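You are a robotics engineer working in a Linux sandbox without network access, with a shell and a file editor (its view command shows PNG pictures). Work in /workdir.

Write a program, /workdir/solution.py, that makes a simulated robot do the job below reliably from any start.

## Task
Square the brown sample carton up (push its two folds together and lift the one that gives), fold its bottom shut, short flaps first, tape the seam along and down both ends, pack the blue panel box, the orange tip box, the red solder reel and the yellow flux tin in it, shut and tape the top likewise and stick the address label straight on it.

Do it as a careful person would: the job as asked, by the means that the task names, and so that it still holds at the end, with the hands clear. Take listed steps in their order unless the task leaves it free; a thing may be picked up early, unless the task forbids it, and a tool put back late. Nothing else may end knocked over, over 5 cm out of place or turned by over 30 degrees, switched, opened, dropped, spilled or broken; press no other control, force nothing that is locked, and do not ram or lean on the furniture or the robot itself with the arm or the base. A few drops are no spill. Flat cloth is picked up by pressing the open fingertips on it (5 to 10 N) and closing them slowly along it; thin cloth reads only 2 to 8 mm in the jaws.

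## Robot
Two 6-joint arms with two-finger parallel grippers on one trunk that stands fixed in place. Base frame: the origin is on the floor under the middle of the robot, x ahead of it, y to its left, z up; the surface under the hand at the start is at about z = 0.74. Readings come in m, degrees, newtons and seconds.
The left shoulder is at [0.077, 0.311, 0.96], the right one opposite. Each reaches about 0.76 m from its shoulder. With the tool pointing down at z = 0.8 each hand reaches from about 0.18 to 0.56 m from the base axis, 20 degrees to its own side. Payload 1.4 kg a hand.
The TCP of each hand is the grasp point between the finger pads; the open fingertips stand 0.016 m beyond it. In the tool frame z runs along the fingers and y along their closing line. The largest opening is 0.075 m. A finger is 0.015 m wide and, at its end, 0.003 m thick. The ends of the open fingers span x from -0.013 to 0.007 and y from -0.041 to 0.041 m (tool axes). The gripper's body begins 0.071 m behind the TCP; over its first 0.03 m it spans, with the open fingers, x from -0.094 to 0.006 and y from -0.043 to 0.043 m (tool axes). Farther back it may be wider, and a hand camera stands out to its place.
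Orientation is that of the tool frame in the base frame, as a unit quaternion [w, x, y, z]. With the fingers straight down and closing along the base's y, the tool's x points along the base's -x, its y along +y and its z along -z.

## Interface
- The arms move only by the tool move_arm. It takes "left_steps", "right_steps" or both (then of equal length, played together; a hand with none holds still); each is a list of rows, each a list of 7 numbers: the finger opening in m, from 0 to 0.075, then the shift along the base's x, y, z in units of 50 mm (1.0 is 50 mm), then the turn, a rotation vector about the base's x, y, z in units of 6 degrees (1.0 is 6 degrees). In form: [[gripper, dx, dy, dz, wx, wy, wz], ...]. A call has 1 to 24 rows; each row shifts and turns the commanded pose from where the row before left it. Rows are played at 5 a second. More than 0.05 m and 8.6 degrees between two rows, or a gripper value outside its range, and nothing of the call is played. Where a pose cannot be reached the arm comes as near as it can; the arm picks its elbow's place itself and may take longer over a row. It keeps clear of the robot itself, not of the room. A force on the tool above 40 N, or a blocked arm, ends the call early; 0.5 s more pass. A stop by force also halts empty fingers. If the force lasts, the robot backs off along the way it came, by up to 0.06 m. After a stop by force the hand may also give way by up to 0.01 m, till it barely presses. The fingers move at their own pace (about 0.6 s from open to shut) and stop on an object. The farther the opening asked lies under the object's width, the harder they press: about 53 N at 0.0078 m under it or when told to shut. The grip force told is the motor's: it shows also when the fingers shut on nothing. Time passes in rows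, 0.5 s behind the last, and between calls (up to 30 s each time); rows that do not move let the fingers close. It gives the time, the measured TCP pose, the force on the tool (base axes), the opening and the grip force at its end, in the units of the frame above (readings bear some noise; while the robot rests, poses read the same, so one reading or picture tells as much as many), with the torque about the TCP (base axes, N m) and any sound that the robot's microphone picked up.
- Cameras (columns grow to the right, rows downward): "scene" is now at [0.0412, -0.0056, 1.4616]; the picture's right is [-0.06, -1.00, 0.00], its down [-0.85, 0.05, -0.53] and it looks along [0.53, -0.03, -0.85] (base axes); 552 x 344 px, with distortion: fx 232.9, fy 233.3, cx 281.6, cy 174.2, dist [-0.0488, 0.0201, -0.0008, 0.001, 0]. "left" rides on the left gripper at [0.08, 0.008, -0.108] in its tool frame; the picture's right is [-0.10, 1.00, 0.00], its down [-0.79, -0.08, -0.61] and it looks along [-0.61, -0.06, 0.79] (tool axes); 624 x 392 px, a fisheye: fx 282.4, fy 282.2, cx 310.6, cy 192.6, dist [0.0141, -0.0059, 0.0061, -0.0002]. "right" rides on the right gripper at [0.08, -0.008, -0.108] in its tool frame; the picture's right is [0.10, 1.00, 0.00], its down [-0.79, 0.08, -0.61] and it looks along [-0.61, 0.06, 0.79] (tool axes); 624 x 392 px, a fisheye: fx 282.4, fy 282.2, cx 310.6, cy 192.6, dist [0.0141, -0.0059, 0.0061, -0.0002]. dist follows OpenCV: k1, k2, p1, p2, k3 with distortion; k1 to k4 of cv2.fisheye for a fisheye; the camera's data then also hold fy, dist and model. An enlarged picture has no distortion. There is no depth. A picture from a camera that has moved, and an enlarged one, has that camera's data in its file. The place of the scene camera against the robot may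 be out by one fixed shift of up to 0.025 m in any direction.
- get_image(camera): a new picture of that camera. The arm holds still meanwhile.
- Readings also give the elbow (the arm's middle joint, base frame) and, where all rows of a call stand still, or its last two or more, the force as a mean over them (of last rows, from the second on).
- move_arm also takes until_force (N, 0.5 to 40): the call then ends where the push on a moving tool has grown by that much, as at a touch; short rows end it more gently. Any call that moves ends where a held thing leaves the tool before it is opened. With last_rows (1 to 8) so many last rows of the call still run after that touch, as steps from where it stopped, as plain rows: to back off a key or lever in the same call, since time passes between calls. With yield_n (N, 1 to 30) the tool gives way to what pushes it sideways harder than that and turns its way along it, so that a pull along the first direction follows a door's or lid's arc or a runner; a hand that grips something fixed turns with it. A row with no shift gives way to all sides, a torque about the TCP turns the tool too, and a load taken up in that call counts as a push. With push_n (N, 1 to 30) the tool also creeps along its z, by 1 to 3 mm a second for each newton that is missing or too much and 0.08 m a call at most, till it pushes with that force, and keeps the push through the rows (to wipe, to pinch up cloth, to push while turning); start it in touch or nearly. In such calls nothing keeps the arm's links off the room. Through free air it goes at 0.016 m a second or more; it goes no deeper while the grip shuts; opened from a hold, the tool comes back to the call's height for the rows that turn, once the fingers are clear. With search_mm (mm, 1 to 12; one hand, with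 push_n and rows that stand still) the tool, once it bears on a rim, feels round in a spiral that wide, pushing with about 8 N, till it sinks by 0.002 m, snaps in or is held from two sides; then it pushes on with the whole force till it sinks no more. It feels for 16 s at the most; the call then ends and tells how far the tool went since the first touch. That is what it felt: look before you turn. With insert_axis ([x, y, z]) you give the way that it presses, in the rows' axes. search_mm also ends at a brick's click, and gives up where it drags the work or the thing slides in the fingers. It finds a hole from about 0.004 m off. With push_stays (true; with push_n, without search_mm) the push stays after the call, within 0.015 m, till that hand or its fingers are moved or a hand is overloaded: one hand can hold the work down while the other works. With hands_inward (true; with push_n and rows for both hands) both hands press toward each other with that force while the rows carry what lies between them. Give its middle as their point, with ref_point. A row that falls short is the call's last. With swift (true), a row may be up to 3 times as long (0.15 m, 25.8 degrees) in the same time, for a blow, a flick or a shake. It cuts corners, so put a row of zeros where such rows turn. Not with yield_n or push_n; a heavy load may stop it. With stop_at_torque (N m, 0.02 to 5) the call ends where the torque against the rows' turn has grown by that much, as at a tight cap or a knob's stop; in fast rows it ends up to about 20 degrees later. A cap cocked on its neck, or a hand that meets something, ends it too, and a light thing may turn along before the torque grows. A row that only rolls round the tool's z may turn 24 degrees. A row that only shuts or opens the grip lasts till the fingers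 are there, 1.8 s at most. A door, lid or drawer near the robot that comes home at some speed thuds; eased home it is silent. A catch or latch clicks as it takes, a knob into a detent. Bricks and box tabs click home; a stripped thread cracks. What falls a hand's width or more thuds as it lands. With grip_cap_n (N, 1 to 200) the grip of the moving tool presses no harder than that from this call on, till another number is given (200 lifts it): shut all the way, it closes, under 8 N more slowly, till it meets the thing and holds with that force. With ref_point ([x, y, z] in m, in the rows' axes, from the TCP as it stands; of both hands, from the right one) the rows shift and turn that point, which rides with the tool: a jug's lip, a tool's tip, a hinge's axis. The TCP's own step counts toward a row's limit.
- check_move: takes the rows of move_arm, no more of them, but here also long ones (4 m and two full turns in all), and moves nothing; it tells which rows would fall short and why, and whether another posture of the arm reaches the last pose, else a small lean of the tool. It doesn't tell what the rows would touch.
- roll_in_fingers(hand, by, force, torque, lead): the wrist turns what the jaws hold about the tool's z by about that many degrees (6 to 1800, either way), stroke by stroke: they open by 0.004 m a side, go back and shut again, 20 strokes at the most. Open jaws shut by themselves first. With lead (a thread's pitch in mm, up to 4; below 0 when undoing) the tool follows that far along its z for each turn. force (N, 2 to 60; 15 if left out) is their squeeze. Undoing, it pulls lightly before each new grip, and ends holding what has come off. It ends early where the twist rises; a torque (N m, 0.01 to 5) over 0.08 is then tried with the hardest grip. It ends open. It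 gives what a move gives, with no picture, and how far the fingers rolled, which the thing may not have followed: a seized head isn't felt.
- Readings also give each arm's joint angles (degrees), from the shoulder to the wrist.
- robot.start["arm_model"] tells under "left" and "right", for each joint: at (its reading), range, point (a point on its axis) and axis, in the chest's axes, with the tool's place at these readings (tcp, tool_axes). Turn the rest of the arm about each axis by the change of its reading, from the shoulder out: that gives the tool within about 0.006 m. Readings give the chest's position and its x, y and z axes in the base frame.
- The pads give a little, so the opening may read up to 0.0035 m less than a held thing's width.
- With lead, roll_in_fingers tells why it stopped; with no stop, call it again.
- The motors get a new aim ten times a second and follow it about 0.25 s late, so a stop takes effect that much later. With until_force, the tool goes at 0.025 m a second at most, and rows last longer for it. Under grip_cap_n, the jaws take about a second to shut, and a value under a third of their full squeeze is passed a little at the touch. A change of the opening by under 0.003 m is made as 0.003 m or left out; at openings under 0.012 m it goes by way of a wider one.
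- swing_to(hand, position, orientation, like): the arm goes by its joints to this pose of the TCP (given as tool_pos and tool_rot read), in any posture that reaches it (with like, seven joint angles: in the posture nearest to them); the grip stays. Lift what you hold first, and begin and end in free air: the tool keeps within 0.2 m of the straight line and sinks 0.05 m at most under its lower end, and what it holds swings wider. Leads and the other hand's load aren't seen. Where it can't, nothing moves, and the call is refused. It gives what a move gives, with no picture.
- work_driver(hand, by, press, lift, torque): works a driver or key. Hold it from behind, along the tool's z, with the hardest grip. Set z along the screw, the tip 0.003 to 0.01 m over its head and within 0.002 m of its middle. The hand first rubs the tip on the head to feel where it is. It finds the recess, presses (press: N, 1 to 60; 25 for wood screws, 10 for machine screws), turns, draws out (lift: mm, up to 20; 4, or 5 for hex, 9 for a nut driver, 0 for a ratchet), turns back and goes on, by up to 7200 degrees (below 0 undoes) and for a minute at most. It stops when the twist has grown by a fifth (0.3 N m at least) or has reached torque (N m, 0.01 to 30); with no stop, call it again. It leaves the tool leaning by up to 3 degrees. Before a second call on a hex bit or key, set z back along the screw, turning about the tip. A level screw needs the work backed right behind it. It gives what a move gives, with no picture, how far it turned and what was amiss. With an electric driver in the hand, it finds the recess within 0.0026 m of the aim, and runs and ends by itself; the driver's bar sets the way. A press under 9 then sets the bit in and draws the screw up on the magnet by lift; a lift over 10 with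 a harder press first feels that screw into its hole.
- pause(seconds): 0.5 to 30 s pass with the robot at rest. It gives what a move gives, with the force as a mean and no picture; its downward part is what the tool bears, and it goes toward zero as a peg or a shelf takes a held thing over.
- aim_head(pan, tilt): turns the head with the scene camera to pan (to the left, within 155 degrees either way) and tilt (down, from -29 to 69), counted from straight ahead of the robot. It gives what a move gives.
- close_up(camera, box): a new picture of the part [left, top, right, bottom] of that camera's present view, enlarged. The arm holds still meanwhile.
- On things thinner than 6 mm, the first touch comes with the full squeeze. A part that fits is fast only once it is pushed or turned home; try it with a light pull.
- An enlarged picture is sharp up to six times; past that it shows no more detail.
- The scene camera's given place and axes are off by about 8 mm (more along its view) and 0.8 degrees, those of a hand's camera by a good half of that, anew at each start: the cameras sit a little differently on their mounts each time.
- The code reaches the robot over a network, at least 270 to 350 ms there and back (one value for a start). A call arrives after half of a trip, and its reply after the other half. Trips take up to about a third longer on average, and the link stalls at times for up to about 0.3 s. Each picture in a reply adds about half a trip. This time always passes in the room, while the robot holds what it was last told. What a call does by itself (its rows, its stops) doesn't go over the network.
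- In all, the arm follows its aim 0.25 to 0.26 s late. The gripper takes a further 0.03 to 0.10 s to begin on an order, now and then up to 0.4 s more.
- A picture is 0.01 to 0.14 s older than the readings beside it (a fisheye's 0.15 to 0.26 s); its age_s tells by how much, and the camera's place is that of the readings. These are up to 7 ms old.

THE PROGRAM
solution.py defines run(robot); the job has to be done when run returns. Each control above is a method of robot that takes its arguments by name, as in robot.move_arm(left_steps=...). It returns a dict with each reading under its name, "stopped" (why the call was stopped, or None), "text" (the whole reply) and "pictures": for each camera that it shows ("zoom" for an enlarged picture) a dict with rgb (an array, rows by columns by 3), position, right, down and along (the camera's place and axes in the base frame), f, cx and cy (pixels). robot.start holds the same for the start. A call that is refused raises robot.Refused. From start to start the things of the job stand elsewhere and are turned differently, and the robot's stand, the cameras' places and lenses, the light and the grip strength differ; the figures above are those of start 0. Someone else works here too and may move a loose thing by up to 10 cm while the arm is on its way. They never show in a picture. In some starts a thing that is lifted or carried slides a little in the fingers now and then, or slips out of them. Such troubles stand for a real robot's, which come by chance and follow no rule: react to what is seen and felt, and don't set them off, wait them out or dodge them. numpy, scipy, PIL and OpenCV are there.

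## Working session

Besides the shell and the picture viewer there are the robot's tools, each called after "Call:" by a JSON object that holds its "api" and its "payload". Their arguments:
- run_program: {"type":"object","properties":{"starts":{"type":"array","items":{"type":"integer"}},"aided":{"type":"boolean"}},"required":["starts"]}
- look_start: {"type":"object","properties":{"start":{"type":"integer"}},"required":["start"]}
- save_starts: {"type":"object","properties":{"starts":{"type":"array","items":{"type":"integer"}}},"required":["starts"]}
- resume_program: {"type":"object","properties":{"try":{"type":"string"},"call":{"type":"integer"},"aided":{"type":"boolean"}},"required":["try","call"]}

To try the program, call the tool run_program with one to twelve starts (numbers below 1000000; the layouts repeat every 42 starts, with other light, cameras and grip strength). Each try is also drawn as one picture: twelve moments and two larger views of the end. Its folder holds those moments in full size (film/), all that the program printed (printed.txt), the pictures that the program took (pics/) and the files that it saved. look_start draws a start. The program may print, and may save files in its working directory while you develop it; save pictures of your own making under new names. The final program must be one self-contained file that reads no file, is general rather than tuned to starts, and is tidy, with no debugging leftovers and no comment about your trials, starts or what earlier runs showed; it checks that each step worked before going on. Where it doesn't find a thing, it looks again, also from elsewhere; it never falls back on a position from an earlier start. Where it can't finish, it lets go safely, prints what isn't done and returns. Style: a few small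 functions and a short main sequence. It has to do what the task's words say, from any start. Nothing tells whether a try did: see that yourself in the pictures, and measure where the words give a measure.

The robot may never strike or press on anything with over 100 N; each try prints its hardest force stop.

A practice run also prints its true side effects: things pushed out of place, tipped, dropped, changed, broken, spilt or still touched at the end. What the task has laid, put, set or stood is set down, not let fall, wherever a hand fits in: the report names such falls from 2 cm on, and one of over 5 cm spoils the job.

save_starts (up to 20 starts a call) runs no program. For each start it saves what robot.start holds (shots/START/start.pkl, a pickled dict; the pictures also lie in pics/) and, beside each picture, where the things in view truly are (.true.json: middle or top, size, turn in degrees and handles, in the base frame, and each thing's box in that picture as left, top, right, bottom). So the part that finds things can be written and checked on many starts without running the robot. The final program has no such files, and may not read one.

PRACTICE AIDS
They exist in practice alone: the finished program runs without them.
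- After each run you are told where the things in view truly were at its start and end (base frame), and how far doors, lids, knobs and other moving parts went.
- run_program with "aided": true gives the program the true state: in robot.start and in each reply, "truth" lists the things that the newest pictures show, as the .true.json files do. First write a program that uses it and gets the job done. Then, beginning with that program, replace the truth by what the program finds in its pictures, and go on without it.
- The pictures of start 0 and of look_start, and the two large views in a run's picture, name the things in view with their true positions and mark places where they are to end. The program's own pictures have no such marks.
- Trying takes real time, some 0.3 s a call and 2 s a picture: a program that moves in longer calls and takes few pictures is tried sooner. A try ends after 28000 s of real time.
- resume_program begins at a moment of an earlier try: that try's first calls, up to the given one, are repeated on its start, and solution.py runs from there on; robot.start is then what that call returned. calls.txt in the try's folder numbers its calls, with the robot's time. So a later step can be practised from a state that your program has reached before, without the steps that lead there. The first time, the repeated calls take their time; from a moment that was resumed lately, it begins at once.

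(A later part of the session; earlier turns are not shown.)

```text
truly, at the end (base frame, m): brown sample carton middle [0.438, 0.04, 0.79], turned -41.0 degrees; blue panel box middle [0.348, -0.036, 0.765], turned -30.0 degrees; brown sample carton inside top [0.388, -0.018, 0.748], turned -41.0 degrees; orange tip box middle [0.446, -0.022, 0.759], turned 135.0 degrees; red solder reel middle [0.344, 0.057, 0.763], turned 34.0 degrees; yellow flux tin middle [0.419, -0.079, 0.762], turned 160.0 degrees; address label middle [0.3, 0.355, 0.815], turned -131.0 degrees; label feeder middle [0.327, 0.338, 0.777], turned -123.0 degrees; red tape gun middle [0.465, -0.476, 0.769], turned 75.0 degrees; brown sample carton back wall middle [0.337, -0.076, 0.79], turned to 90.2 degrees (shut 90.0, open 0.0); brown sample carton back top flap middle [0.362, -0.047, 0.838], turned to 90.1 degrees (shut 90.0, open 0.0); brown sample carton left wall middle [0.303, 0.056, 0.79], turned to 89.8 degrees (shut 90.0, open 0.0); brown sample carton left top flap middle [0.332, 0.031, 0.834], turned to 89.8 degrees (shut 90.0, open 0.0); brown sample carton right top flap middle [0.443, -0.066, 0.834], turned to 89.8 degrees (shut 90.0, open 0.0); brown sample carton right wall middle [0.472, -0.092, 0.79], turned to 89.8 degrees (shut 90.0, open 0.0)
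truly, parts that move: brown sample carton left bottom flap turns from 90 (shut) to 0 (open) degrees: 0 at the start, 0 to 144.7 on the way, 89.7 at the end; brown sample carton left wall turns from 90 (shut) to 0 (open) degrees: 2 at the start, 2 to 135 on the way, 89.8 at the end; brown sample carton front bottom flap turns from 90 (shut) to 0 (open) degrees: 0 at the start, 0 to 90.3 on the way, 90 at the end; brown sample carton left top flap turns from 90 (shut) to 0 (open) degrees: 0 at the start, -77.5 to 129.1 on the way, 89.8 at the end; brown sample carton front top flap turns from 90 (shut) to 0 (open) degrees: 0 at the start, -0.8 to 90.3 on the way, 90 at the end; brown sample carton back bottom flap turns from 90 (shut) to 0 (open) degrees: 0 at the start, -2.9 to 90.3 on the way, 90 at the end; brown sample carton back wall turns from 90 (shut) to 0 (open) degrees: 178 at the start, 45 to 178 on the way, 90.2 at the end; brown sample carton right bottom flap turns from 90 (shut) to 0 (open) degrees: -0 at the start, -0 to 147.1 on the way, 89.7 at the end
Done: calibrate the camera.
Done: find all things.
Done: make room.
Done: square the carton up.
Done: stand it bottom up.
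Done: fold the short bottom flaps.
Done: fold the long bottom flaps.
Done: tape the bottom.
Done: turn the carton over.
Done: pack it.
Done: fold the short top flaps.
Done: fold the long top flaps.
Done: tape the top.
Stopped because the label feeder is nowhere to be seen. Not done: stick the label on, put the tape gun back, push the label feeder back.

start 175: the program ran to its end; ended at 1980 s after 1021 calls; force stops 0; side effects: none; picture: runs/150_start175/film.png
truly, at the start (base frame, m): blue panel box middle [0.608, -0.023, 0.759], turned -2.0 degrees; brown sample carton inside top [0.368, 0.0, 0.818], turned -90.0 degrees; orange tip box middle [0.598, -0.509, 0.752], turned 11.0 degrees; red solder reel middle [0.534, 0.273, 0.756], turned 178.0 degrees; yellow flux tin middle [0.427, -0.537, 0.755], turned 127.0 degrees; address label middle [0.348, 0.235, 0.815], turned -90.0 degrees; brown sample carton left bottom flap middle [0.328, 0.035, 0.748], turned to 0.0 degrees (shut 90.0, open 0.0); label feeder middle [0.381, 0.235, 0.777], turned -90.0 degrees; brown sample carton left wall middle [0.41, 0.035, 0.748], turned to 2.0 degrees (shut 90.0, open 0.0); brown sample carton front bottom flap middle [0.324, 0.0, 0.742], turned to 0.0 degrees (shut 90.0, open 0.0); brown sample carton left top flap middle [0.492, 0.035, 0.748], turned to 0.0 degrees (shut 90.0, open 0.0); brown sample carton front top flap middle [0.496, 0.0, 0.742], turned to 0.0 degrees (shut 90.0, open 0.0); red tape gun middle [0.419, -0.356, 0.769], turned 10.0 degrees; brown sample carton back bottom flap middle [0.324, -0.15, 0.751], turned to 0.0 degrees (shut 90.0, open 0.0); brown sample carton back wall middle [0.41, -0.15, 0.751], turned to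 178.0 degrees (shut 90.0, open 0.0); brown sample carton right bottom flap middle [0.327, -0.185, 0.744], turned to -0.0 degrees (shut 90.0, open 0.0)
truly, at the end (base frame, m): brown sample carton middle [0.444, 0.031, 0.79], turned -44.0 degrees; blue panel box middle [0.358, -0.048, 0.765], turned 147.0 degrees; brown sample carton inside top [0.391, -0.025, 0.748], turned -44.0 degrees; orange tip box middle [0.43, -0.023, 0.758], turned -44.0 degrees; red solder reel middle [0.365, 0.046, 0.763], turned -43.0 degrees; yellow flux tin middle [0.414, -0.084, 0.762], turned 115.0 degrees; address label middle [0.376, -0.052, 0.841], turned -133.0 degrees; red tape gun middle [0.416, -0.358, 0.769], turned 10.0 degrees; label feeder middle [0.381, 0.235, 0.777], turned -90.0 degrees; brown sample carton back wall middle [0.338, -0.08, 0.79], turned to 90.2 degrees (shut 90.0, open 0.0); brown sample carton back top flap middle [0.364, -0.053, 0.838], turned to 89.8 degrees (shut 90.0, open 0.0); brown sample carton left wall middle [0.31, 0.053, 0.79], turned to 89.8 degrees (shut 90.0, open 0.0); brown sample carton right top flap middle [0.444, -0.076, 0.834], turned to 89.7 degrees (shut 90.0, open 0.0); brown sample carton left top flap middle [0.338, 0.026, 0.834], turned to 89.7 degrees (shut 90.0, open 0.0); brown sample carton right wall middle [0.471, -0.102, 0.79], turned to 89.8 degrees (shut 90.0, open 0.0); brown sample carton back bottom flap middle [0.364, -0.053, 0.742], turned to 90.0 degrees (shut 90.0, open 0.0)
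truly, parts that move: brown sample carton left bottom flap turns from 90 (shut) to 0 (open) degrees: 0 at the start, 0 to 156 on the way, 89.7 at the end; brown sample carton left wall turns from 90 (shut) to 0 (open) degrees: 2 at the start, 2 to 135 on the way, 89.8 at the end; brown sample carton front bottom flap turns from 90 (shut) to 0 (open) degrees: 0 at the start, -0.2 to 90.5 on the way, 90 at the end; brown sample carton left top flap turns from 90 (shut) to 0 (open) degrees: 0 at the start, -78.1 to 135.2 on the way, 89.7 at the end; brown sample carton front top flap turns from 90 (shut) to 0 (open) degrees: 0 at the start, -0.7 to 90.3 on the way, 89.9 at the end; brown sample carton back bottom flap turns from 90 (shut) to 0 (open) degrees: 0 at the start, -4.7 to 90.5 on the way, 90 at the end; brown sample carton back wall turns from 90 (shut) to 0 (open) degrees: 178 at the start, 45 to 178 on the way, 90.2 at the end; brown sample carton right bottom flap turns from 90 (shut) to 0 (open) degrees: -0 at the start, -0 to 154.6 on the way, 89.7 at the end
Done: calibrate the camera.
Done: find all things.
Done: make room.
Done: square the carton up.
Done: stand it bottom up.
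Done: fold the short bottom flaps.
Done: fold the long bottom flaps.
Done: tape the bottom.
Done: turn the carton over.
Done: pack it.
Done: fold the short top flaps.
Done: fold the long top flaps.
Done: tape the top.
Done: stick the label on.
Done: put the tape gun back.
Done: push the label feeder back.
The carton is packed, taped and labelled.

start 176: the program ran to its end; ended at 2205 s after 1092 calls; force stops 0; side effects: none; picture: runs/150_start176/film.png
truly, at the start (base frame, m): blue panel box middle [0.54, 0.332, 0.759], turned -57.0 degrees; brown sample carton inside top [0.267, 0.156, 0.818], turned -106.0 degrees; orange tip box middle [0.258, -0.423, 0.752], turned -114.0 degrees; red solder reel middle [0.389, 0.353, 0.756], turned -101.0 degrees; yellow flux tin middle [0.466, -0.479, 0.755], turned 55.0 degrees; address label middle [0.235, 0.345, 0.815], turned -88.0 degrees; brown sample carton left wall middle [0.317, 0.178, 0.748], turned to 2.0 degrees (shut 90.0, open 0.0); red tape gun middle [0.319, -0.256, 0.769], turned 10.0 degrees; label feeder middle [0.268, 0.346, 0.777], turned -88.0 degrees; brown sample carton left bottom flap middle [0.237, 0.201, 0.748], turned to 0.0 degrees (shut 90.0, open 0.0); brown sample carton left top flap middle [0.396, 0.156, 0.748], turned to 0.0 degrees (shut 90.0, open 0.0); brown sample carton front bottom flap middle [0.224, 0.168, 0.742], turned to 0.0 degrees (shut 90.0, open 0.0); brown sample carton front top flap middle [0.39, 0.121, 0.742], turned to 0.0 degrees (shut 90.0, open 0.0); brown sample carton back wall middle [0.266, 0.0, 0.751], turned to 178.0 degrees (shut 90.0, open 0.0); brown sample carton back bottom flap middle [0.183, 0.024, 0.751], turned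 to 0.0 degrees (shut 90.0, open 0.0); brown sample carton back top flap middle [0.349, -0.023, 0.751], turned to 0.0 degrees (shut 90.0, open 0.0)
truly, at the end (base frame, m): brown sample carton middle [0.408, 0.041, 0.79], turned -41.0 degrees; blue panel box middle [0.333, -0.026, 0.765], turned 140.0 degrees; brown sample carton inside top [0.357, -0.016, 0.748], turned -41.0 degrees; red solder reel middle [0.314, 0.055, 0.763], turned 32.0 degrees; yellow flux tin middle [0.396, -0.09, 0.762], turned 12.0 degrees; address label middle [0.331, -0.045, 0.841], turned -130.0 degrees; label feeder middle [0.229, 0.357, 0.777], turned -81.0 degrees; red tape gun middle [0.326, -0.254, 0.769], turned 12.0 degrees; brown sample carton back wall middle [0.306, -0.074, 0.79], turned to 90.2 degrees (shut 90.0, open 0.0); brown sample carton back top flap middle [0.332, -0.046, 0.838], turned to 89.4 degrees (shut 90.0, open 0.0); brown sample carton left wall middle [0.273, 0.057, 0.79], turned to 89.8 degrees (shut 90.0, open 0.0); brown sample carton left top flap middle [0.302, 0.032, 0.834], turned to 89.7 degrees (shut 90.0, open 0.0); brown sample carton right top flap middle [0.412, -0.065, 0.834], turned to 89.7 degrees (shut 90.0, open 0.0); brown sample carton right wall middle [0.441, -0.091, 0.79], turned to 89.8 degrees (shut 90.0, open 0.0); brown sample carton front top flap middle [0.383, 0.012, 0.838], turned to 89.8 degrees (shut 90.0, open 0.0)
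truly, parts that move: brown sample carton left wall turns from 90 (shut) to 0 (open) degrees: 2 at the start, 2 to 135 on the way, 89.8 at the end; brown sample carton left bottom flap turns from 90 (shut) to 0 (open) degrees: 0 at the start, 0 to 140.8 on the way, 89.7 at the end; brown sample carton left top flap turns from 90 (shut) to 0 (open) degrees: 0 at the start, -73 to 130.1 on the way, 89.7 at the end; brown sample carton front bottom flap turns from 90 (shut) to 0 (open) degrees: 0 at the start, 0 to 90.3 on the way, 89.9 at the end; brown sample carton front top flap turns from 90 (shut) to 0 (open) degrees: 0 at the start, -0.3 to 90.3 on the way, 89.8 at the end; brown sample carton back wall turns from 90 (shut) to 0 (open) degrees: 178 at the start, 45 to 178 on the way, 90.2 at the end; brown sample carton back bottom flap turns from 90 (shut) to 0 (open) degrees: 0 at the start, -1.8 to 90.3 on the way, 89.9 at the end; brown sample carton back top flap turns from 90 (shut) to 0 (open) degrees: 0 at the start, -1 to 90.3 on the way, 89.4 at the end
Done: calibrate the camera.
Done: find all things.
Done: make room.
Done: square the carton up.
Done: stand it bottom up.
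Done: fold the short bottom flaps.
Done: fold the long bottom flaps.
Done: tape the bottom.
Done: turn the carton over.
Done: pack it.
Done: fold the short top flaps.
Done: fold the long top flaps.
Done: tape the top.
Done: stick the label on.
Done: put the tape gun back.
Done: push the label feeder back.
The carton is packed, taped and labelled.

start 177: the program ran to its end; ended at 1949 s after 1040 calls; force stops 0; side effects: none; picture: runs/150_start177/film.png
truly, at the start (base frame, m): blue panel box middle [0.586, 0.061, 0.759], turned -110.0 degrees; brown sample carton inside top [0.368, 0.05, 0.818], turned -90.0 degrees; orange tip box middle [0.47, -0.479, 0.752], turned -31.0 degrees; red solder reel middle [0.484, 0.419, 0.756], turned 13.0 degrees; yellow flux tin middle [0.362, -0.455, 0.755], turned -89.0 degrees; address label middle [0.348, 0.285, 0.815], turned -90.0 degrees; brown sample carton left bottom flap middle [0.328, 0.085, 0.748], turned to 0.0 degrees (shut 90.0, open 0.0); brown sample carton front bottom flap middle [0.324, 0.05, 0.742], turned to 0.0 degrees (shut 90.0, open 0.0); brown sample carton left wall middle [0.41, 0.085, 0.748], turned to 2.0 degrees (shut 90.0, open 0.0); label feeder middle [0.381, 0.285, 0.777], turned -90.0 degrees; red tape gun middle [0.419, -0.306, 0.769], turned 10.0 degrees; brown sample carton left top flap middle [0.492, 0.085, 0.748], turned to 0.0 degrees (shut 90.0, open 0.0); brown sample carton front top flap middle [0.496, 0.05, 0.742], turned to 0.0 degrees (shut 90.0, open 0.0); brown sample carton back bottom flap middle [0.324, -0.1, 0.751], turned to 0.0 degrees (shut 90.0, open 0.0); brown sample carton back wall middle [0.41, -0.1, 0.751], turned to 178.0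 degrees (shut 90.0, open 0.0); brown sample carton right bottom flap middle [0.328, -0.135, 0.744], turned to -0.0 degrees (shut 90.0, open 0.0)
truly, at the end (base frame, m): brown sample carton middle [0.438, 0.044, 0.79], turned -39.0 degrees; blue panel box middle [0.364, -0.04, 0.764], turned -42.0 degrees; brown sample carton inside top [0.389, -0.016, 0.748], turned -39.0 degrees; orange tip box middle [0.437, -0.02, 0.759], turned -38.0 degrees; red solder reel middle [0.351, 0.049, 0.763], turned 134.0 degrees; yellow flux tin middle [0.426, -0.085, 0.762], turned -103.0 degrees; address label middle [0.38, -0.048, 0.842], turned -130.0 degrees; label feeder middle [0.381, 0.285, 0.777], turned -90.0 degrees; red tape gun middle [0.423, -0.3, 0.769], turned 11.0 degrees; brown sample carton back wall middle [0.34, -0.075, 0.79], turned to 90.1 degrees (shut 90.0, open 0.0); brown sample carton back top flap middle [0.364, -0.046, 0.84], turned to 87.3 degrees (shut 90.0, open 0.0); brown sample carton left wall middle [0.302, 0.055, 0.79], turned to 89.9 degrees (shut 90.0, open 0.0); brown sample carton left top flap middle [0.332, 0.031, 0.834], turned to 89.7 degrees (shut 90.0, open 0.0); brown sample carton right top flap middle [0.446, -0.062, 0.834], turned to 89.7 degrees (shut 90.0, open 0.0); brown sample carton right wall middle [0.475, -0.087, 0.79], turned to 89.9 degrees (shut 90.0, open 0.0); brown sample carton back bottom flap middle [0.364, -0.045, 0.742], turned to 90.0 degrees (shut 90.0, open 0.0)
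truly, parts that move: brown sample carton left bottom flap turns from 90 (shut) to 0 (open) degrees: 0 at the start, 0 to 148.8 on the way, 89.7 at the end; brown sample carton front bottom flap turns from 90 (shut) to 0 (open) degrees: 0 at the start, 0 to 90.3 on the way, 90 at the end; brown sample carton left wall turns from 90 (shut) to 0 (open) degrees: 2 at the start, 2 to 135 on the way, 89.9 at the end; brown sample carton left top flap turns from 90 (shut) to 0 (open) degrees: 0 at the start, -73.7 to 135.2 on the way, 89.7 at the end; brown sample carton front top flap turns from 90 (shut) to 0 (open) degrees: 0 at the start, -0.5 to 90.3 on the way, 89.9 at the end; brown sample carton back bottom flap turns from 90 (shut) to 0 (open) degrees: 0 at the start, -5.9 to 90.3 on the way, 90 at the end; brown sample carton back wall turns from 90 (shut) to 0 (open) degrees: 178 at the start, 45 to 178 on the way, 90.1 at the end; brown sample carton right bottom flap turns from 90 (shut) to 0 (open) degrees: -0 at the start, -0 to 148.8 on the way, 89.7 at the end
Done: calibrate the camera.
Done: find all things.
Done: make room.
Done: square the carton up.
Done: stand it bottom up.
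Done: fold the short bottom flaps.
Done: fold the long bottom flaps.
Done: tape the bottom.
Done: turn the carton over.
Done: pack it.
Done: fold the short top flaps.
Done: fold the long top flaps.
Done: tape the top.
Done: stick the label on.
Done: put the tape gun back.
Done: push the label feeder back.
The carton is packed, taped and labelled.

start 178: the program ran to its end; ended at 2041 s after 1075 calls; force stops 1, the hardest at 40 N; side effects: none; picture: runs/150_start178/film.png
truly, at the start (base frame, m): blue panel box middle [0.637, -0.011, 0.759], turned -9.0 degrees; brown sample carton inside top [0.418, 0.05, 0.818], turned -90.0 degrees; orange tip box middle [0.6, -0.459, 0.752], turned 32.0 degrees; red solder reel middle [0.662, 0.078, 0.756], turned 157.0 degrees; yellow flux tin middle [0.689, -0.205, 0.755], turned -70.0 degrees; address label middle [0.398, 0.285, 0.815], turned -90.0 degrees; brown sample carton left bottom flap middle [0.378, 0.085, 0.748], turned to 0.0 degrees (shut 90.0, open 0.0); brown sample carton front bottom flap middle [0.374, 0.05, 0.742], turned to 0.0 degrees (shut 90.0, open 0.0); brown sample carton left wall middle [0.46, 0.085, 0.748], turned to 2.0 degrees (shut 90.0, open 0.0); label feeder middle [0.431, 0.285, 0.777], turned -90.0 degrees; brown sample carton back bottom flap middle [0.374, -0.1, 0.751], turned to 0.0 degrees (shut 90.0, open 0.0); red tape gun middle [0.469, -0.306, 0.769], turned 10.0 degrees; brown sample carton right bottom flap middle [0.378, -0.135, 0.744], turned to -0.0 degrees (shut 90.0, open 0.0); brown sample carton back wall middle [0.46, -0.1, 0.751], turned to 178.0 degrees (shut 90.0, open 0.0); brown sample carton left top flap middle [0.542, 0.085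, 0.748], turned to 0.0 degrees (shut 90.0, open 0.0); brown sample carton front top flap middle [0.546, 0.05, 0.742], turned to 0.0 degrees (shut 90.0, open 0.0)
truly, at the end (base frame, m): brown sample carton middle [0.432, 0.046, 0.79], turned -38.0 degrees; blue panel box middle [0.358, -0.033, 0.765], turned 141.0 degrees; brown sample carton inside top [0.385, -0.014, 0.748], turned -38.0 degrees; orange tip box middle [0.424, -0.007, 0.758], turned -34.0 degrees; red solder reel middle [0.339, 0.039, 0.763], turned -41.0 degrees; yellow flux tin middle [0.406, -0.074, 0.762], turned -114.0 degrees; address label middle [0.376, -0.049, 0.84], turned -129.0 degrees; label feeder middle [0.431, 0.285, 0.777], turned -90.0 degrees; red tape gun middle [0.46, -0.306, 0.769], turned 12.0 degrees; brown sample carton back wall middle [0.338, -0.075, 0.79], turned to 90.3 degrees (shut 90.0, open 0.0); brown sample carton left wall middle [0.297, 0.054, 0.79], turned to 89.7 degrees (shut 90.0, open 0.0); brown sample carton back top flap middle [0.361, -0.045, 0.838], turned to 90.1 degrees (shut 90.0, open 0.0); brown sample carton left top flap middle [0.327, 0.031, 0.834], turned to 89.8 degrees (shut 90.0, open 0.0); brown sample carton right top flap middle [0.443, -0.06, 0.834], turned to 89.8 degrees (shut 90.0, open 0.0); brown sample carton right wall middle [0.473, -0.083, 0.79], turned to 89.7 degrees (shut 90.0, open 0.0)
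truly, parts that move: brown sample carton left bottom flap turns from 90 (shut) to 0 (open) degrees: 0 at the start, 0 to 153.2 on the way, 89.7 at the end; brown sample carton front bottom flap turns from 90 (shut) to 0 (open) degrees: 0 at the start, 0 to 90.4 on the way, 90 at the end; brown sample carton left wall turns from 90 (shut) to 0 (open) degrees: 2 at the start, 2 to 134.3 on the way, 89.7 at the end; brown sample carton back bottom flap turns from 90 (shut) to 0 (open) degrees: 0 at the start, -4.7 to 90.4 on the way, 90 at the end; brown sample carton right bottom flap turns from 90 (shut) to 0 (open) degrees: -0 at the start, -0 to 144 on the way, 89.7 at the end; brown sample carton back wall turns from 90 (shut) to 0 (open) degrees: 178 at the start, 45.7 to 178 on the way, 90.3 at the end; brown sample carton left top flap turns from 90 (shut) to 0 (open) degrees: 0 at the start, -69.9 to 135.2 on the way, 89.8 at the end; brown sample carton front top flap turns from 90 (shut) to 0 (open) degrees: 0 at the start, -0.3 to 90.3 on the way, 90 at the end
Done: calibrate the camera.
Done: find all things.
Done: make room.
Done: square the carton up.
Done: stand it bottom up.
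Done: fold the short bottom flaps.
Done: fold the long bottom flaps.
Done: tape the bottom.
Done: turn the carton over.
Done: pack it.
Done: fold the short top flaps.
Done: fold the long top flaps.
Done: tape the top.
Done: stick the label on.
Done: put the tape gun back.
Done: push the label feeder back.
The carton is packed, taped and labelled.

start 179: the program ran to its end; ended at 2024 s after 1065 calls; force stops 0; side effects: none; picture: runs/150_start179/film.png
truly, at the start (base frame, m): brown sample carton middle [0.51, 0.05, 0.742], turned -90.0 degrees; blue panel box middle [0.46, 0.398, 0.759], turned -22.0 degrees; brown sample carton inside top [0.468, 0.05, 0.818], turned -90.0 degrees; orange tip box middle [0.644, -0.521, 0.752], turned -128.0 degrees; red solder reel middle [0.599, 0.251, 0.756], turned 158.0 degrees; yellow flux tin middle [0.516, -0.478, 0.755], turned 15.0 degrees; address label middle [0.448, 0.285, 0.815], turned -90.0 degrees; label feeder middle [0.481, 0.285, 0.777], turned -90.0 degrees; brown sample carton left bottom flap middle [0.428, 0.085, 0.748], turned to 0.0 degrees (shut 90.0, open 0.0); brown sample carton front bottom flap middle [0.424, 0.05, 0.742], turned to 0.0 degrees (shut 90.0, open 0.0); brown sample carton left wall middle [0.51, 0.085, 0.748], turned to 2.0 degrees (shut 90.0, open 0.0); brown sample carton left top flap middle [0.592, 0.085, 0.748], turned to 0.0 degrees (shut 90.0, open 0.0); brown sample carton front top flap middle [0.596, 0.05, 0.742], turned to 0.0 degrees (shut 90.0, open 0.0); red tape gun middle [0.519, -0.306, 0.769], turned 10.0 degrees; brown sample carton back bottom flap middle [0.424, -0.1, 0.751], turned to 0.0 degrees (shut 90.0, open 0.0); brown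 sample carton back wall middle [0.51, -0.1, 0.751], turned to 178.0 degrees (shut 90.0, open 0.0)
truly, at the end (base frame, m): brown sample carton middle [0.465, 0.043, 0.79], turned -35.0 degrees; blue panel box middle [0.406, -0.039, 0.766], turned 148.0 degrees; brown sample carton inside top [0.421, -0.02, 0.748], turned -35.0 degrees; orange tip box middle [0.475, -0.01, 0.759], turned 142.0 degrees; red solder reel middle [0.384, 0.041, 0.763], turned -57.0 degrees; yellow flux tin middle [0.462, -0.075, 0.762], turned -2.0 degrees; address label middle [0.423, -0.054, 0.84], turned -124.0 degrees; label feeder middle [0.481, 0.285, 0.777], turned -90.0 degrees; red tape gun middle [0.514, -0.307, 0.769], turned 10.0 degrees; brown sample carton back wall middle [0.378, -0.083, 0.79], turned to 90.3 degrees (shut 90.0, open 0.0); brown sample carton back top flap middle [0.399, -0.052, 0.838], turned to 90.1 degrees (shut 90.0, open 0.0); brown sample carton left wall middle [0.329, 0.044, 0.79], turned to 89.7 degrees (shut 90.0, open 0.0); brown sample carton left top flap middle [0.361, 0.022, 0.834], turned to 89.8 degrees (shut 90.0, open 0.0); brown sample carton right top flap middle [0.482, -0.062, 0.834], turned to 89.8 degrees (shut 90.0, open 0.0)
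truly, parts that move: brown sample carton left bottom flap turns from 90 (shut) to 0 (open) degrees: 0 at the start, 0 to 153.1 on the way, 89.7 at the end; brown sample carton front bottom flap turns from 90 (shut) to 0 (open) degrees: 0 at the start, 0 to 90.5 on the way, 90 at the end; brown sample carton left wall turns from 90 (shut) to 0 (open) degrees: 2 at the start, 2 to 135 on the way, 89.7 at the end; brown sample carton left top flap turns from 90 (shut) to 0 (open) degrees: 0 at the start, -77 to 135.2 on the way, 89.8 at the end; brown sample carton front top flap turns from 90 (shut) to 0 (open) degrees: 0 at the start, -0.1 to 90.3 on the way, 90.1 at the end; brown sample carton back bottom flap turns from 90 (shut) to 0 (open) degrees: 0 at the start, -4.3 to 90.5 on the way, 90 at the end; brown sample carton back wall turns from 90 (shut) to 0 (open) degrees: 178 at the start, 45 to 178 on the way, 90.3 at the end; brown sample carton right bottom flap turns from 90 (shut) to 0 (open) degrees: -0 at the start, -0 to 147.9 on the way, 89.7 at the end
Done: calibrate the camera.
Done: find all things.
Done: make room.
Done: square the carton up.
Done: stand it bottom up.
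Done: fold the short bottom flaps.
Done: fold the long bottom flaps.
Done: tape the bottom.
Done: turn the carton over.
Done: pack it.
Done: fold the short top flaps.
Done: fold the long top flaps.
Done: tape the top.
Done: stick the label on.
Done: put the tape gun back.
Done: push the label feeder back.
The carton is packed, taped and labelled.

start 180: the program ran to its end; ended at 2211 s after 1160 calls; force stops 0; side effects: none; picture: runs/150_start180/film.png
truly, at the start (base frame, m): blue panel box middle [0.435, 0.209, 0.759], turned 14.0 degrees; brown sample carton inside top [0.389, 0.041, 0.818], turned -100.0 degrees; orange tip box middle [0.538, -0.502, 0.752], turned -149.0 degrees; red solder reel middle [0.443, 0.361, 0.756], turned 28.0 degrees; yellow flux tin middle [0.625, -0.233, 0.755], turned -123.0 degrees; address label middle [0.238, 0.247, 0.815], turned -80.0 degrees; label feeder middle [0.271, 0.253, 0.777], turned -80.0 degrees; brown sample carton left bottom flap middle [0.355, 0.083, 0.748], turned to 0.0 degrees (shut 90.0, open 0.0); brown sample carton front bottom flap middle [0.346, 0.049, 0.742], turned to 0.0 degrees (shut 90.0, open 0.0); brown sample carton left wall middle [0.437, 0.069, 0.748], turned to 2.0 degrees (shut 90.0, open 0.0); red tape gun middle [0.369, -0.306, 0.769], turned 10.0 degrees; brown sample carton left top flap middle [0.518, 0.055, 0.748], turned to 0.0 degrees (shut 90.0, open 0.0); brown sample carton front top flap middle [0.516, 0.02, 0.742], turned to 0.0 degrees (shut 90.0, open 0.0); brown sample carton back bottom flap middle [0.32, -0.099, 0.751], turned to 0.0 degrees (shut 90.0, open 0.0); brown sample carton back wall middle [0.405, -0.114, 0.751], turned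 to 178.0 degrees (shut 90.0, open 0.0); brown sample carton right bottom flap middle [0.318, -0.134, 0.744], turned to -0.0 degrees (shut 90.0, open 0.0)
truly, at the end (base frame, m): brown sample carton middle [0.439, 0.025, 0.79], turned -45.0 degrees; blue panel box middle [0.36, -0.051, 0.764], turned 136.0 degrees; brown sample carton inside top [0.385, -0.029, 0.748], turned -45.0 degrees; orange tip box middle [0.425, -0.03, 0.759], turned 130.0 degrees; red solder reel middle [0.362, 0.027, 0.763], turned 151.0 degrees; yellow flux tin middle [0.428, -0.121, 0.771], turned -136.0 degrees; address label middle [0.364, -0.056, 0.84], turned -134.0 degrees; label feeder middle [0.255, 0.243, 0.777], turned -72.0 degrees; red tape gun middle [0.376, -0.304, 0.769], turned 7.0 degrees; brown sample carton back wall middle [0.332, -0.085, 0.79], turned to 90.8 degrees (shut 90.0, open 0.0); brown sample carton back top flap middle [0.359, -0.058, 0.838], turned to 90.1 degrees (shut 90.0, open 0.0); brown sample carton right top flap middle [0.437, -0.082, 0.834], turned to 89.8 degrees (shut 90.0, open 0.0); brown sample carton right wall middle [0.464, -0.109, 0.79], turned to 89.2 degrees (shut 90.0, open 0.0); brown sample carton left wall middle [0.307, 0.049, 0.79], turned to 89.2 degrees (shut 90.0, open 0.0); brown sample carton left top flap middle [0.334, 0.023, 0.834], turned to 89.8 degrees (shut 90.0, open 0.0); brown sample carton back bottom flap middle [0.359, -0.058, 0.742], turned to 90.0 degrees (shut 90.0, open 0.0)
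truly, parts that move: brown sample carton left bottom flap turns from 90 (shut) to 0 (open) degrees: 0 at the start, 0 to 152.7 on the way, 89.7 at the end; brown sample carton front bottom flap turns from 90 (shut) to 0 (open) degrees: 0 at the start, -1.3 to 90.4 on the way, 90 at the end; brown sample carton left wall turns from 90 (shut) to 0 (open) degrees: 2 at the start, 2 to 135 on the way, 89.2 at the end; brown sample carton left top flap turns from 90 (shut) to 0 (open) degrees: 0 at the start, -22.2 to 135.2 on the way, 89.8 at the end; brown sample carton front top flap turns from 90 (shut) to 0 (open) degrees: 0 at the start, -0.3 to 90.3 on the way, 90 at the end; brown sample carton back bottom flap turns from 90 (shut) to 0 (open) degrees: 0 at the start, -7.6 to 90.5 on the way, 90 at the end; brown sample carton back wall turns from 90 (shut) to 0 (open) degrees: 178 at the start, 45 to 178 on the way, 90.8 at the end; brown sample carton right bottom flap turns from 90 (shut) to 0 (open) degrees: -0 at the start, -0 to 160.9 on the way, 89.7 at the end
Done: calibrate the camera.
Done: find all things.
Done: make room.
Done: square the carton up.
Done: stand it bottom up.
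Done: fold the short bottom flaps.
Done: fold the long bottom flaps.
Done: tape the bottom.
Done: turn the carton over.
Done: pack it.
Done: fold the short top flaps.
Done: fold the long top flaps.
Done: tape the top.
Done: stick the label on.
Done: put the tape gun back.
Done: push the label feeder back.
The carton is packed, taped and labelled.
```

```bash
cd /workdir && cp solution.py dev/final_150.py && cp -r src dev/src_before_151 && cat runs/150_start170/calls.txt | cut -c1-200 | tail -30; ls runs/150_start170/pics; grep -n "feeder" src/*.py | cut -c1-170
```

```text
14 25.3 s move_arm
15 27.6 s move_arm
16 28.0 s close_up
17 29.8 s move_arm
18 32.1 s move_arm
19 32.5 s close_up
20 34.7 s move_arm
21 36.4 s move_arm
22 36.8 s close_up
23 41.8 s move_arm
24 45.6 s move_arm
25 46.0 s get_image
26 46.8 s close_up
27 47.7 s close_up
28 48.4 s close_up
29 49.8 s move_arm
30 50.9 s move_arm
31 51.2 s get_image
32 51.7 s close_up
33 53.2 s move_arm
34 54.2 s move_arm
35 54.6 s get_image
36 55.8 s move_arm
37 57.3 s move_arm
38 59.4 s move_arm
39 60.5 s move_arm
40 62.0 s move_arm
41 63.8 s move_arm
42 65.5 s move_arm
43 67.1 s move_arm
000_left.json
000_left.png
000_right.json
000_right.png
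000_scene.json
000_scene.png
005_scene.json
005_scene.png
006_left.json
006_left.png
007_right.json
007_right.png
008_scene.json
008_scene.png
012_zoom.json
012_zoom.png
016_zoom.json
016_zoom.png
020_zoom.json
020_zoom.png
023_zoom.json
023_zoom.png
027_zoom.json
027_zoom.png
031_scene.json
031_scene.png
032_zoom.json
032_zoom.png
033_zoom.json
033_zoom.png
034_zoom.json
034_zoom.png
037_scene.json
037_scene.png
038_zoom.json
038_zoom.png
041_scene.json
041_scene.png
src/d_things.py:7:CARTON, GUN, FEEDER = 'carton', 'tape gun', 'label feeder'
src/e_bench.py:15:        self.feeder_home = None
src/l_label.py:7:LABEL_END, LABEL_BEND = -.083, .035             # its free end on the feeder, and how far from there it bends
src/l_label.py:21:def scooping(bench, feeder):
src/l_label.py:27:        return [pinching(label_hold(side, swing), feeder.shifted(0, LABEL_END, 90),
src/l_label.py:40:def veered(feeder, angle):
src/l_label.py:41:    """Where the feeder gets to as a push on the front of one side turns it by this angle."""
src/l_label.py:42:    return feeder.shifted(.1 * sin(angle), .1 * (1 - cos(angle)), angle)
src/l_label.py:45:def push_feeder(bench, goal):
src/l_label.py:46:    """Pushes on the front of one side, which turns the feeder as it goes, and takes that place toward the goal."""
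src/l_label.py:71:    """Feels for the feeder's top with the upper finger, pinches the label's free end and peels it off.
src/l_label.py:129:    """How far the feeder has to be turned for the hand to get at the label; it may stand too near the trunk."""
src/l_label.py:135:    """Takes the label off its feeder, and returns the hold on it."""
src/l_label.py:138:            push_feeder(bench, veered(bench.spots[FEEDER], np.clip(angle, -30, 30)))
src/l_label.py:145:    raise Trouble('the label does not come off its feeder')
src/l_label.py:188:    home = bench.feeder_home = bench.find(FEEDER)
src/m_main.py:25:def return_feeder(bench):
src/m_main.py:27:        if abs((bench.feeder_home.at() - bench.spots[FEEDER].at()) @ bench.spots[FEEDER].axes[:, 0]) > .015:
src/m_main.py:28:            push_feeder(bench, bench.feeder_home)
src/m_main.py:36:         ('push the label feeder back', return_feeder)]
```

```bash
cd /workdir && cat src/d_things.py; cat dev/lp.py
```

```text
# ---------------------------------------------------------------- the things

LENGTH, WIDTH, HEIGHT, FLAP = .227, .157, .1, .075      # the carton's outside
BOTTOM_UP, UPRIGHT = .171, .1                           # the height of its upper creases
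CARTON, GUN, FEEDER = 'carton', 'tape gun', 'label feeder'


class Spot(NamedTuple):
    """Where a thing stands on the table, how it is turned, and how far the carton's creases are bent."""
    x: float
    y: float
    yaw: float
    bend: float = 0.

    @property
    def axes(self):
        return spin(2, self.yaw)

    def at(self, x=0., y=0., z=0.):
        return vec(self.x, self.y, TABLE) + self.axes @ vec(x, y, z)

    def shifted(self, x=0., y=0., turn=0.):
        return Spot(*self.at(x, y)[:2], self.yaw + turn, self.bend)

    def toward(self, other, part):
        return Spot(*(vec(*self) + part * (vec(*other) - self)))

    def apart(self, other):
        """How far a point a hand's width from the middle is from its place in the other spot."""
        return norm(self.at() - other.at()) + .1 * abs(np.radians(self.yaw - other.yaw))

    def box(self, x, y, z):
        """The box over these three ranges of the thing's own axes."""
        low, high = np.transpose([x, y, z])
        return Box(self.at(*(low + high) / 2), (high - low) / 2, self.axes)

    def block(self, length, width, height):
        return self.box((-length / 2, length / 2), (-width / 2, width / 2), (0, height))

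    def drum(self, radius, heights, x=0., y=0.):
        rim = spin(2, np.arange(0, 360, 20))[..., 0] * radius
        return np.vstack([self.at(x, y, z) + rim for z in heights])


class Item(NamedTuple):
    colour: str
    size: tuple
    period: int             # the turn after which it looks the same; 0 if it is round
    bends = ()              # bends to try, from the least to the most, if it has creases

    def boxes(self, spot):
        return [spot.block(*self.size)]

    def looks(self, spot):
        solid = spot.block(*self.size).corners() if self.period else spot.drum(self.size[0] / 2, (0, self.size[2]))
        return [(self.colour, [solid])]


class Reel(Item):
    """Its winding mirrors what is around it, so only the upper flange has colours to go by."""

    def looks(self, spot):
        radius, top = self.size[0] / 2, self.size[2]
        return [('white', [spot.drum(.018, [top])]), (self.colour, [spot.drum(radius, [top])]),
                ('', [spot.drum(radius, (0, top))])]


class Gun(NamedTuple):
    """x runs from the handle to the roller. It lies on its side, unless a fall has left it rolled about x."""
    roll: int = 0
    colour, size, period, bends = 'red', (.3, .125, .055), 360, ()

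    def pose(self, spot):
        """Where the gun's own origin and axes are."""
        pitch, height = {90: (-6.7, .046), -90: (-20.6, .049)}.get(self.roll, (0, .029))
        axes = spot.axes @ spin(1, pitch) @ spin(0, self.roll)
        return spot.at(z=height) - .029 * axes[:, 2], axes

    def boxes(self, spot):
        origin, axes = self.pose(spot)
        return [Box(origin + axes @ np.mean(ranges, 1), np.ptp(ranges, 1) / 2, axes) for ranges in (
            ((-.154, -.02), (-.03, -.004), (0, .045)), ((-.018, .092), (-.035, .05), (0, .058)),
            ((-.005, .08), (-.048, .063), (0, .058)), ((.08, .154), (-.063, -.02), (0, .055)))]

    def looks(self, spot):
        origin, axes = self.pose(spot)
        own, front = Spot(0, 0, 0), axes[:, 2] @ (1.46 * Z - origin) > 0
        band = np.array([own.at(x, y, z) for x, y in ((.13, -.0555), (.086, .032)) for z in (.005, .053)])
        plate = np.array([own.at(x, y) for x, y in ((-.035, -.035), (-.035, .024), (.064, .028), (.141, -.042))])
        parts = [
            ('white grey', [plate] * (not front)),
            ('red', [own.box((-.1535, -.03), (-.028, -.006), (.014, .044)).corners(),
                     own.drum(.034, (.055 * front,), .037, .0075)]),
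            ('dark', [own.drum(.0125, (.054 * front,), .141, -.05)]),
            ('tape orange', [own.drum(.055, (.005, .053), .037, .0075),
                             own.drum(.0125, (.005, .053), .141, -.05), band])]
        return [(colours, [origin + (solid - own.at()) @ axes.T for solid in solids]) for colours, solids in parts]


class Feeder(NamedTuple):
    """The label hangs over its edge toward -y."""
    loaded: bool = True
    colour, size, bends = 'dark', (.12, .118, .075), ()

    @property
    def period(self):
        return 360 if self.loaded else 90

    def boxes(self, spot):
        return [spot.block(*self.size), spot.box((-.031, .031), (-.083, 0), (.07, .076))]

    def looks(self, spot):
        return [('white', [spot.box((-.031, .031), (-.083, .017), (.074, .075)).corners()])] * self.loaded + [
            ('dark', [spot.box((-.059, .059), (-.05, .059), (0, .075)).corners()])]


class Flat:
    """The carton as it comes; the fold that gives is toward +x, and the bottom flaps are toward -y."""
    colour, size, period, bends = 'card', (.372, .246, .008), 180, ()

    def boxes(self, spot):
        return [spot.block(*self.size)]

    def looks(self, spot):
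        return [('card', [spot.block(*self.size).corners()])]


class Tube:
    """The opened carton on its side; bend is the angle of its short walls to the table."""
    colour, size, period, bends = 'card', (.33, .246, .157), 180, (2, 45, 90, 120)

    def boxes(self, spot):
        shift, height = .152 * cos(spot.bend), .152 * sin(spot.bend) + .005
        return [spot.box((part * shift - .114 + min(0, shift / 3), part * shift + .114 + max(0, shift / 3)),
                         (-.123, .123), (part * height, (part + 1 / 3) * height)) for part in (0, 1 / 3, 2 / 3)]

    def looks(self, spot):
        floor = spot.block(LENGTH, .246, .004 + .004 * cos(spot.bend)).corners()
        return [('card', [np.vstack([floor, floor + spot.axes @ vec(cos(spot.bend), 0, sin(spot.bend)) * .153])])]


class Sleeve:
    """The opened carton on its end, with no flap folded; bend is the angle between its walls."""
    colour, size, period, bends, rim = 'card', (.3, .2, .246), 180, (25, 60, 90, 125), BOTTOM_UP

    def boxes(self, spot):
        short, long = spot.shifted(turn=spot.bend), spot
        return [Box(spot.at(z=.123) + s * apart * across.axes[:, 0], vec(half, .002, .123), wall.axes)
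                for wall, half, across, apart in ((short, WIDTH / 2, long, .112), (long, LENGTH / 2, short, .0765))
                for s in (1, -1)]

    def looks(self, spot):
        return [(self.colour, [box.corners() for box in self.boxes(spot)])]


class Standing(NamedTuple):
    """The squared carton, x along its seam; bend is how far the pair of flaps being worked on is folded in."""
    rim: float              # the height of the upper creases
    pair: str
    colour, size, period, bends = 'card tape', (.3, .2, .24), 180, (-60, 0, 50, 95)

    def boxes(self, spot):
        short, long = (spot.bend, 0) if self.pair == 'short' else (90, spot.bend)
        flaps = []
        for turn, half, across, angle in ((0, .112, .072, short), (180, .112, .072, short),
                                          (90, .0765, .11, long), (270, .0765, .11, long)):
            axes = spin(2, spot.yaw + turn) @ spin(1, -angle)
            flaps.append(Box(spot.shifted(turn=turn).at(half, 0, self.rim) + axes[:, 2] * FLAP / 2,
                             vec(.002, across, FLAP / 2), axes))
        return [spot.block(LENGTH, WIDTH, self.rim), *flaps]

    def looks(self, spot):
        return [(self.colour, [box.corners() for box in self.boxes(spot)])]


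def leaning_board(spot, *half):
    """A slab that leans back from the spot, toward its +x, as the instruction board does."""
    axes = spot.axes @ spin(1, 22)
    return Box(spot.at() + axes @ vec(half[0], 0, half[2]), vec(*half), axes)


def board_looks(place):
    spot = Spot(*place)
    return [('white grey card tape', [leaning_board(spot, 0, .21, .045).corners()]),
            ('table', [spot.box((-.05, .1), (-.28, .28), (0, 0)).corners()])]


ITEMS = {'blue panel box': Item('blue sheen', (.08, .046, .038), 180),
         'orange tip box': Item('orange tape', (.1, .032, .024), 180),
         'red solder reel': Reel('red pink', (.052, .052, .032), 0),
         'yellow flux tin': Item('yellow', (.048, .048, .03), 0)}
import glob,json,numpy as np,cv2
exec(open('/workdir/solution.py').read().split("if __name__")[0]) if 'Bench' not in globals() else None
np.set_printoptions(precision=3,suppress=True,linewidth=200)
def pics(run):
    R=sorted(glob.glob('/workdir/runs/'+run))[0]
    calls=[l.split() for l in open(R+'/calls.txt') if l[0].isdigit()]
    cs=[int(c[0]) for c in calls if c[-1] in('close_up','get_image')]
    fs=sorted([f for f in glob.glob(R+'/pics/*.png') if not f.split('/')[-1].startswith('000')],key=lambda f:int(f.split('/')[-1].split('_')[0]))
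    return dict(zip(cs[-len(fs):],fs))
def load(f):
    j=json.load(open(f[:-3]+'json')); p={k:(np.array(v) if isinstance(v,list) else v) for k,v in j.items()}
    p['rgb']=cv2.imread(f)[...,::-1].copy(); return p
def handpose(f):
    p=load(f); s=1 if 'left' in f else -1
    C=np.column_stack([p[k] for k in('right','down','along')])
    T=np.column_stack([[-.10*s,1,0],[-.79,-.08*s,-.61],[-.61,-.06*s,.79]]); u,_,v=np.linalg.svd(T); T=u@v
    A=C@T.T
    return p['position']-A@vec(.08,.008*s,-.108),A
def mkbench(run):
    P=pics(run); cs=sorted(P); b=Bench.__new__(Bench)
    b.tables={cam:table_colour(load(P[c])) for cam,c in zip(('scene','left','right'),cs[:3])}
    b.fix=np.zeros(6); b.kinds={GUN: Gun(), CARTON: Flat(), FEEDER: Feeder(), **ITEMS}; b.spots={}; b.drawings=[]
    b.furniture=[Box(vec(.5, 0, .64), vec(.5, 1, .1)), Box(vec(1.5, 0, .9), vec(.25, .35, .15)),Box(vec(.5, 1.75, 1), vec(1, .2, 1))]
    return b,P
```

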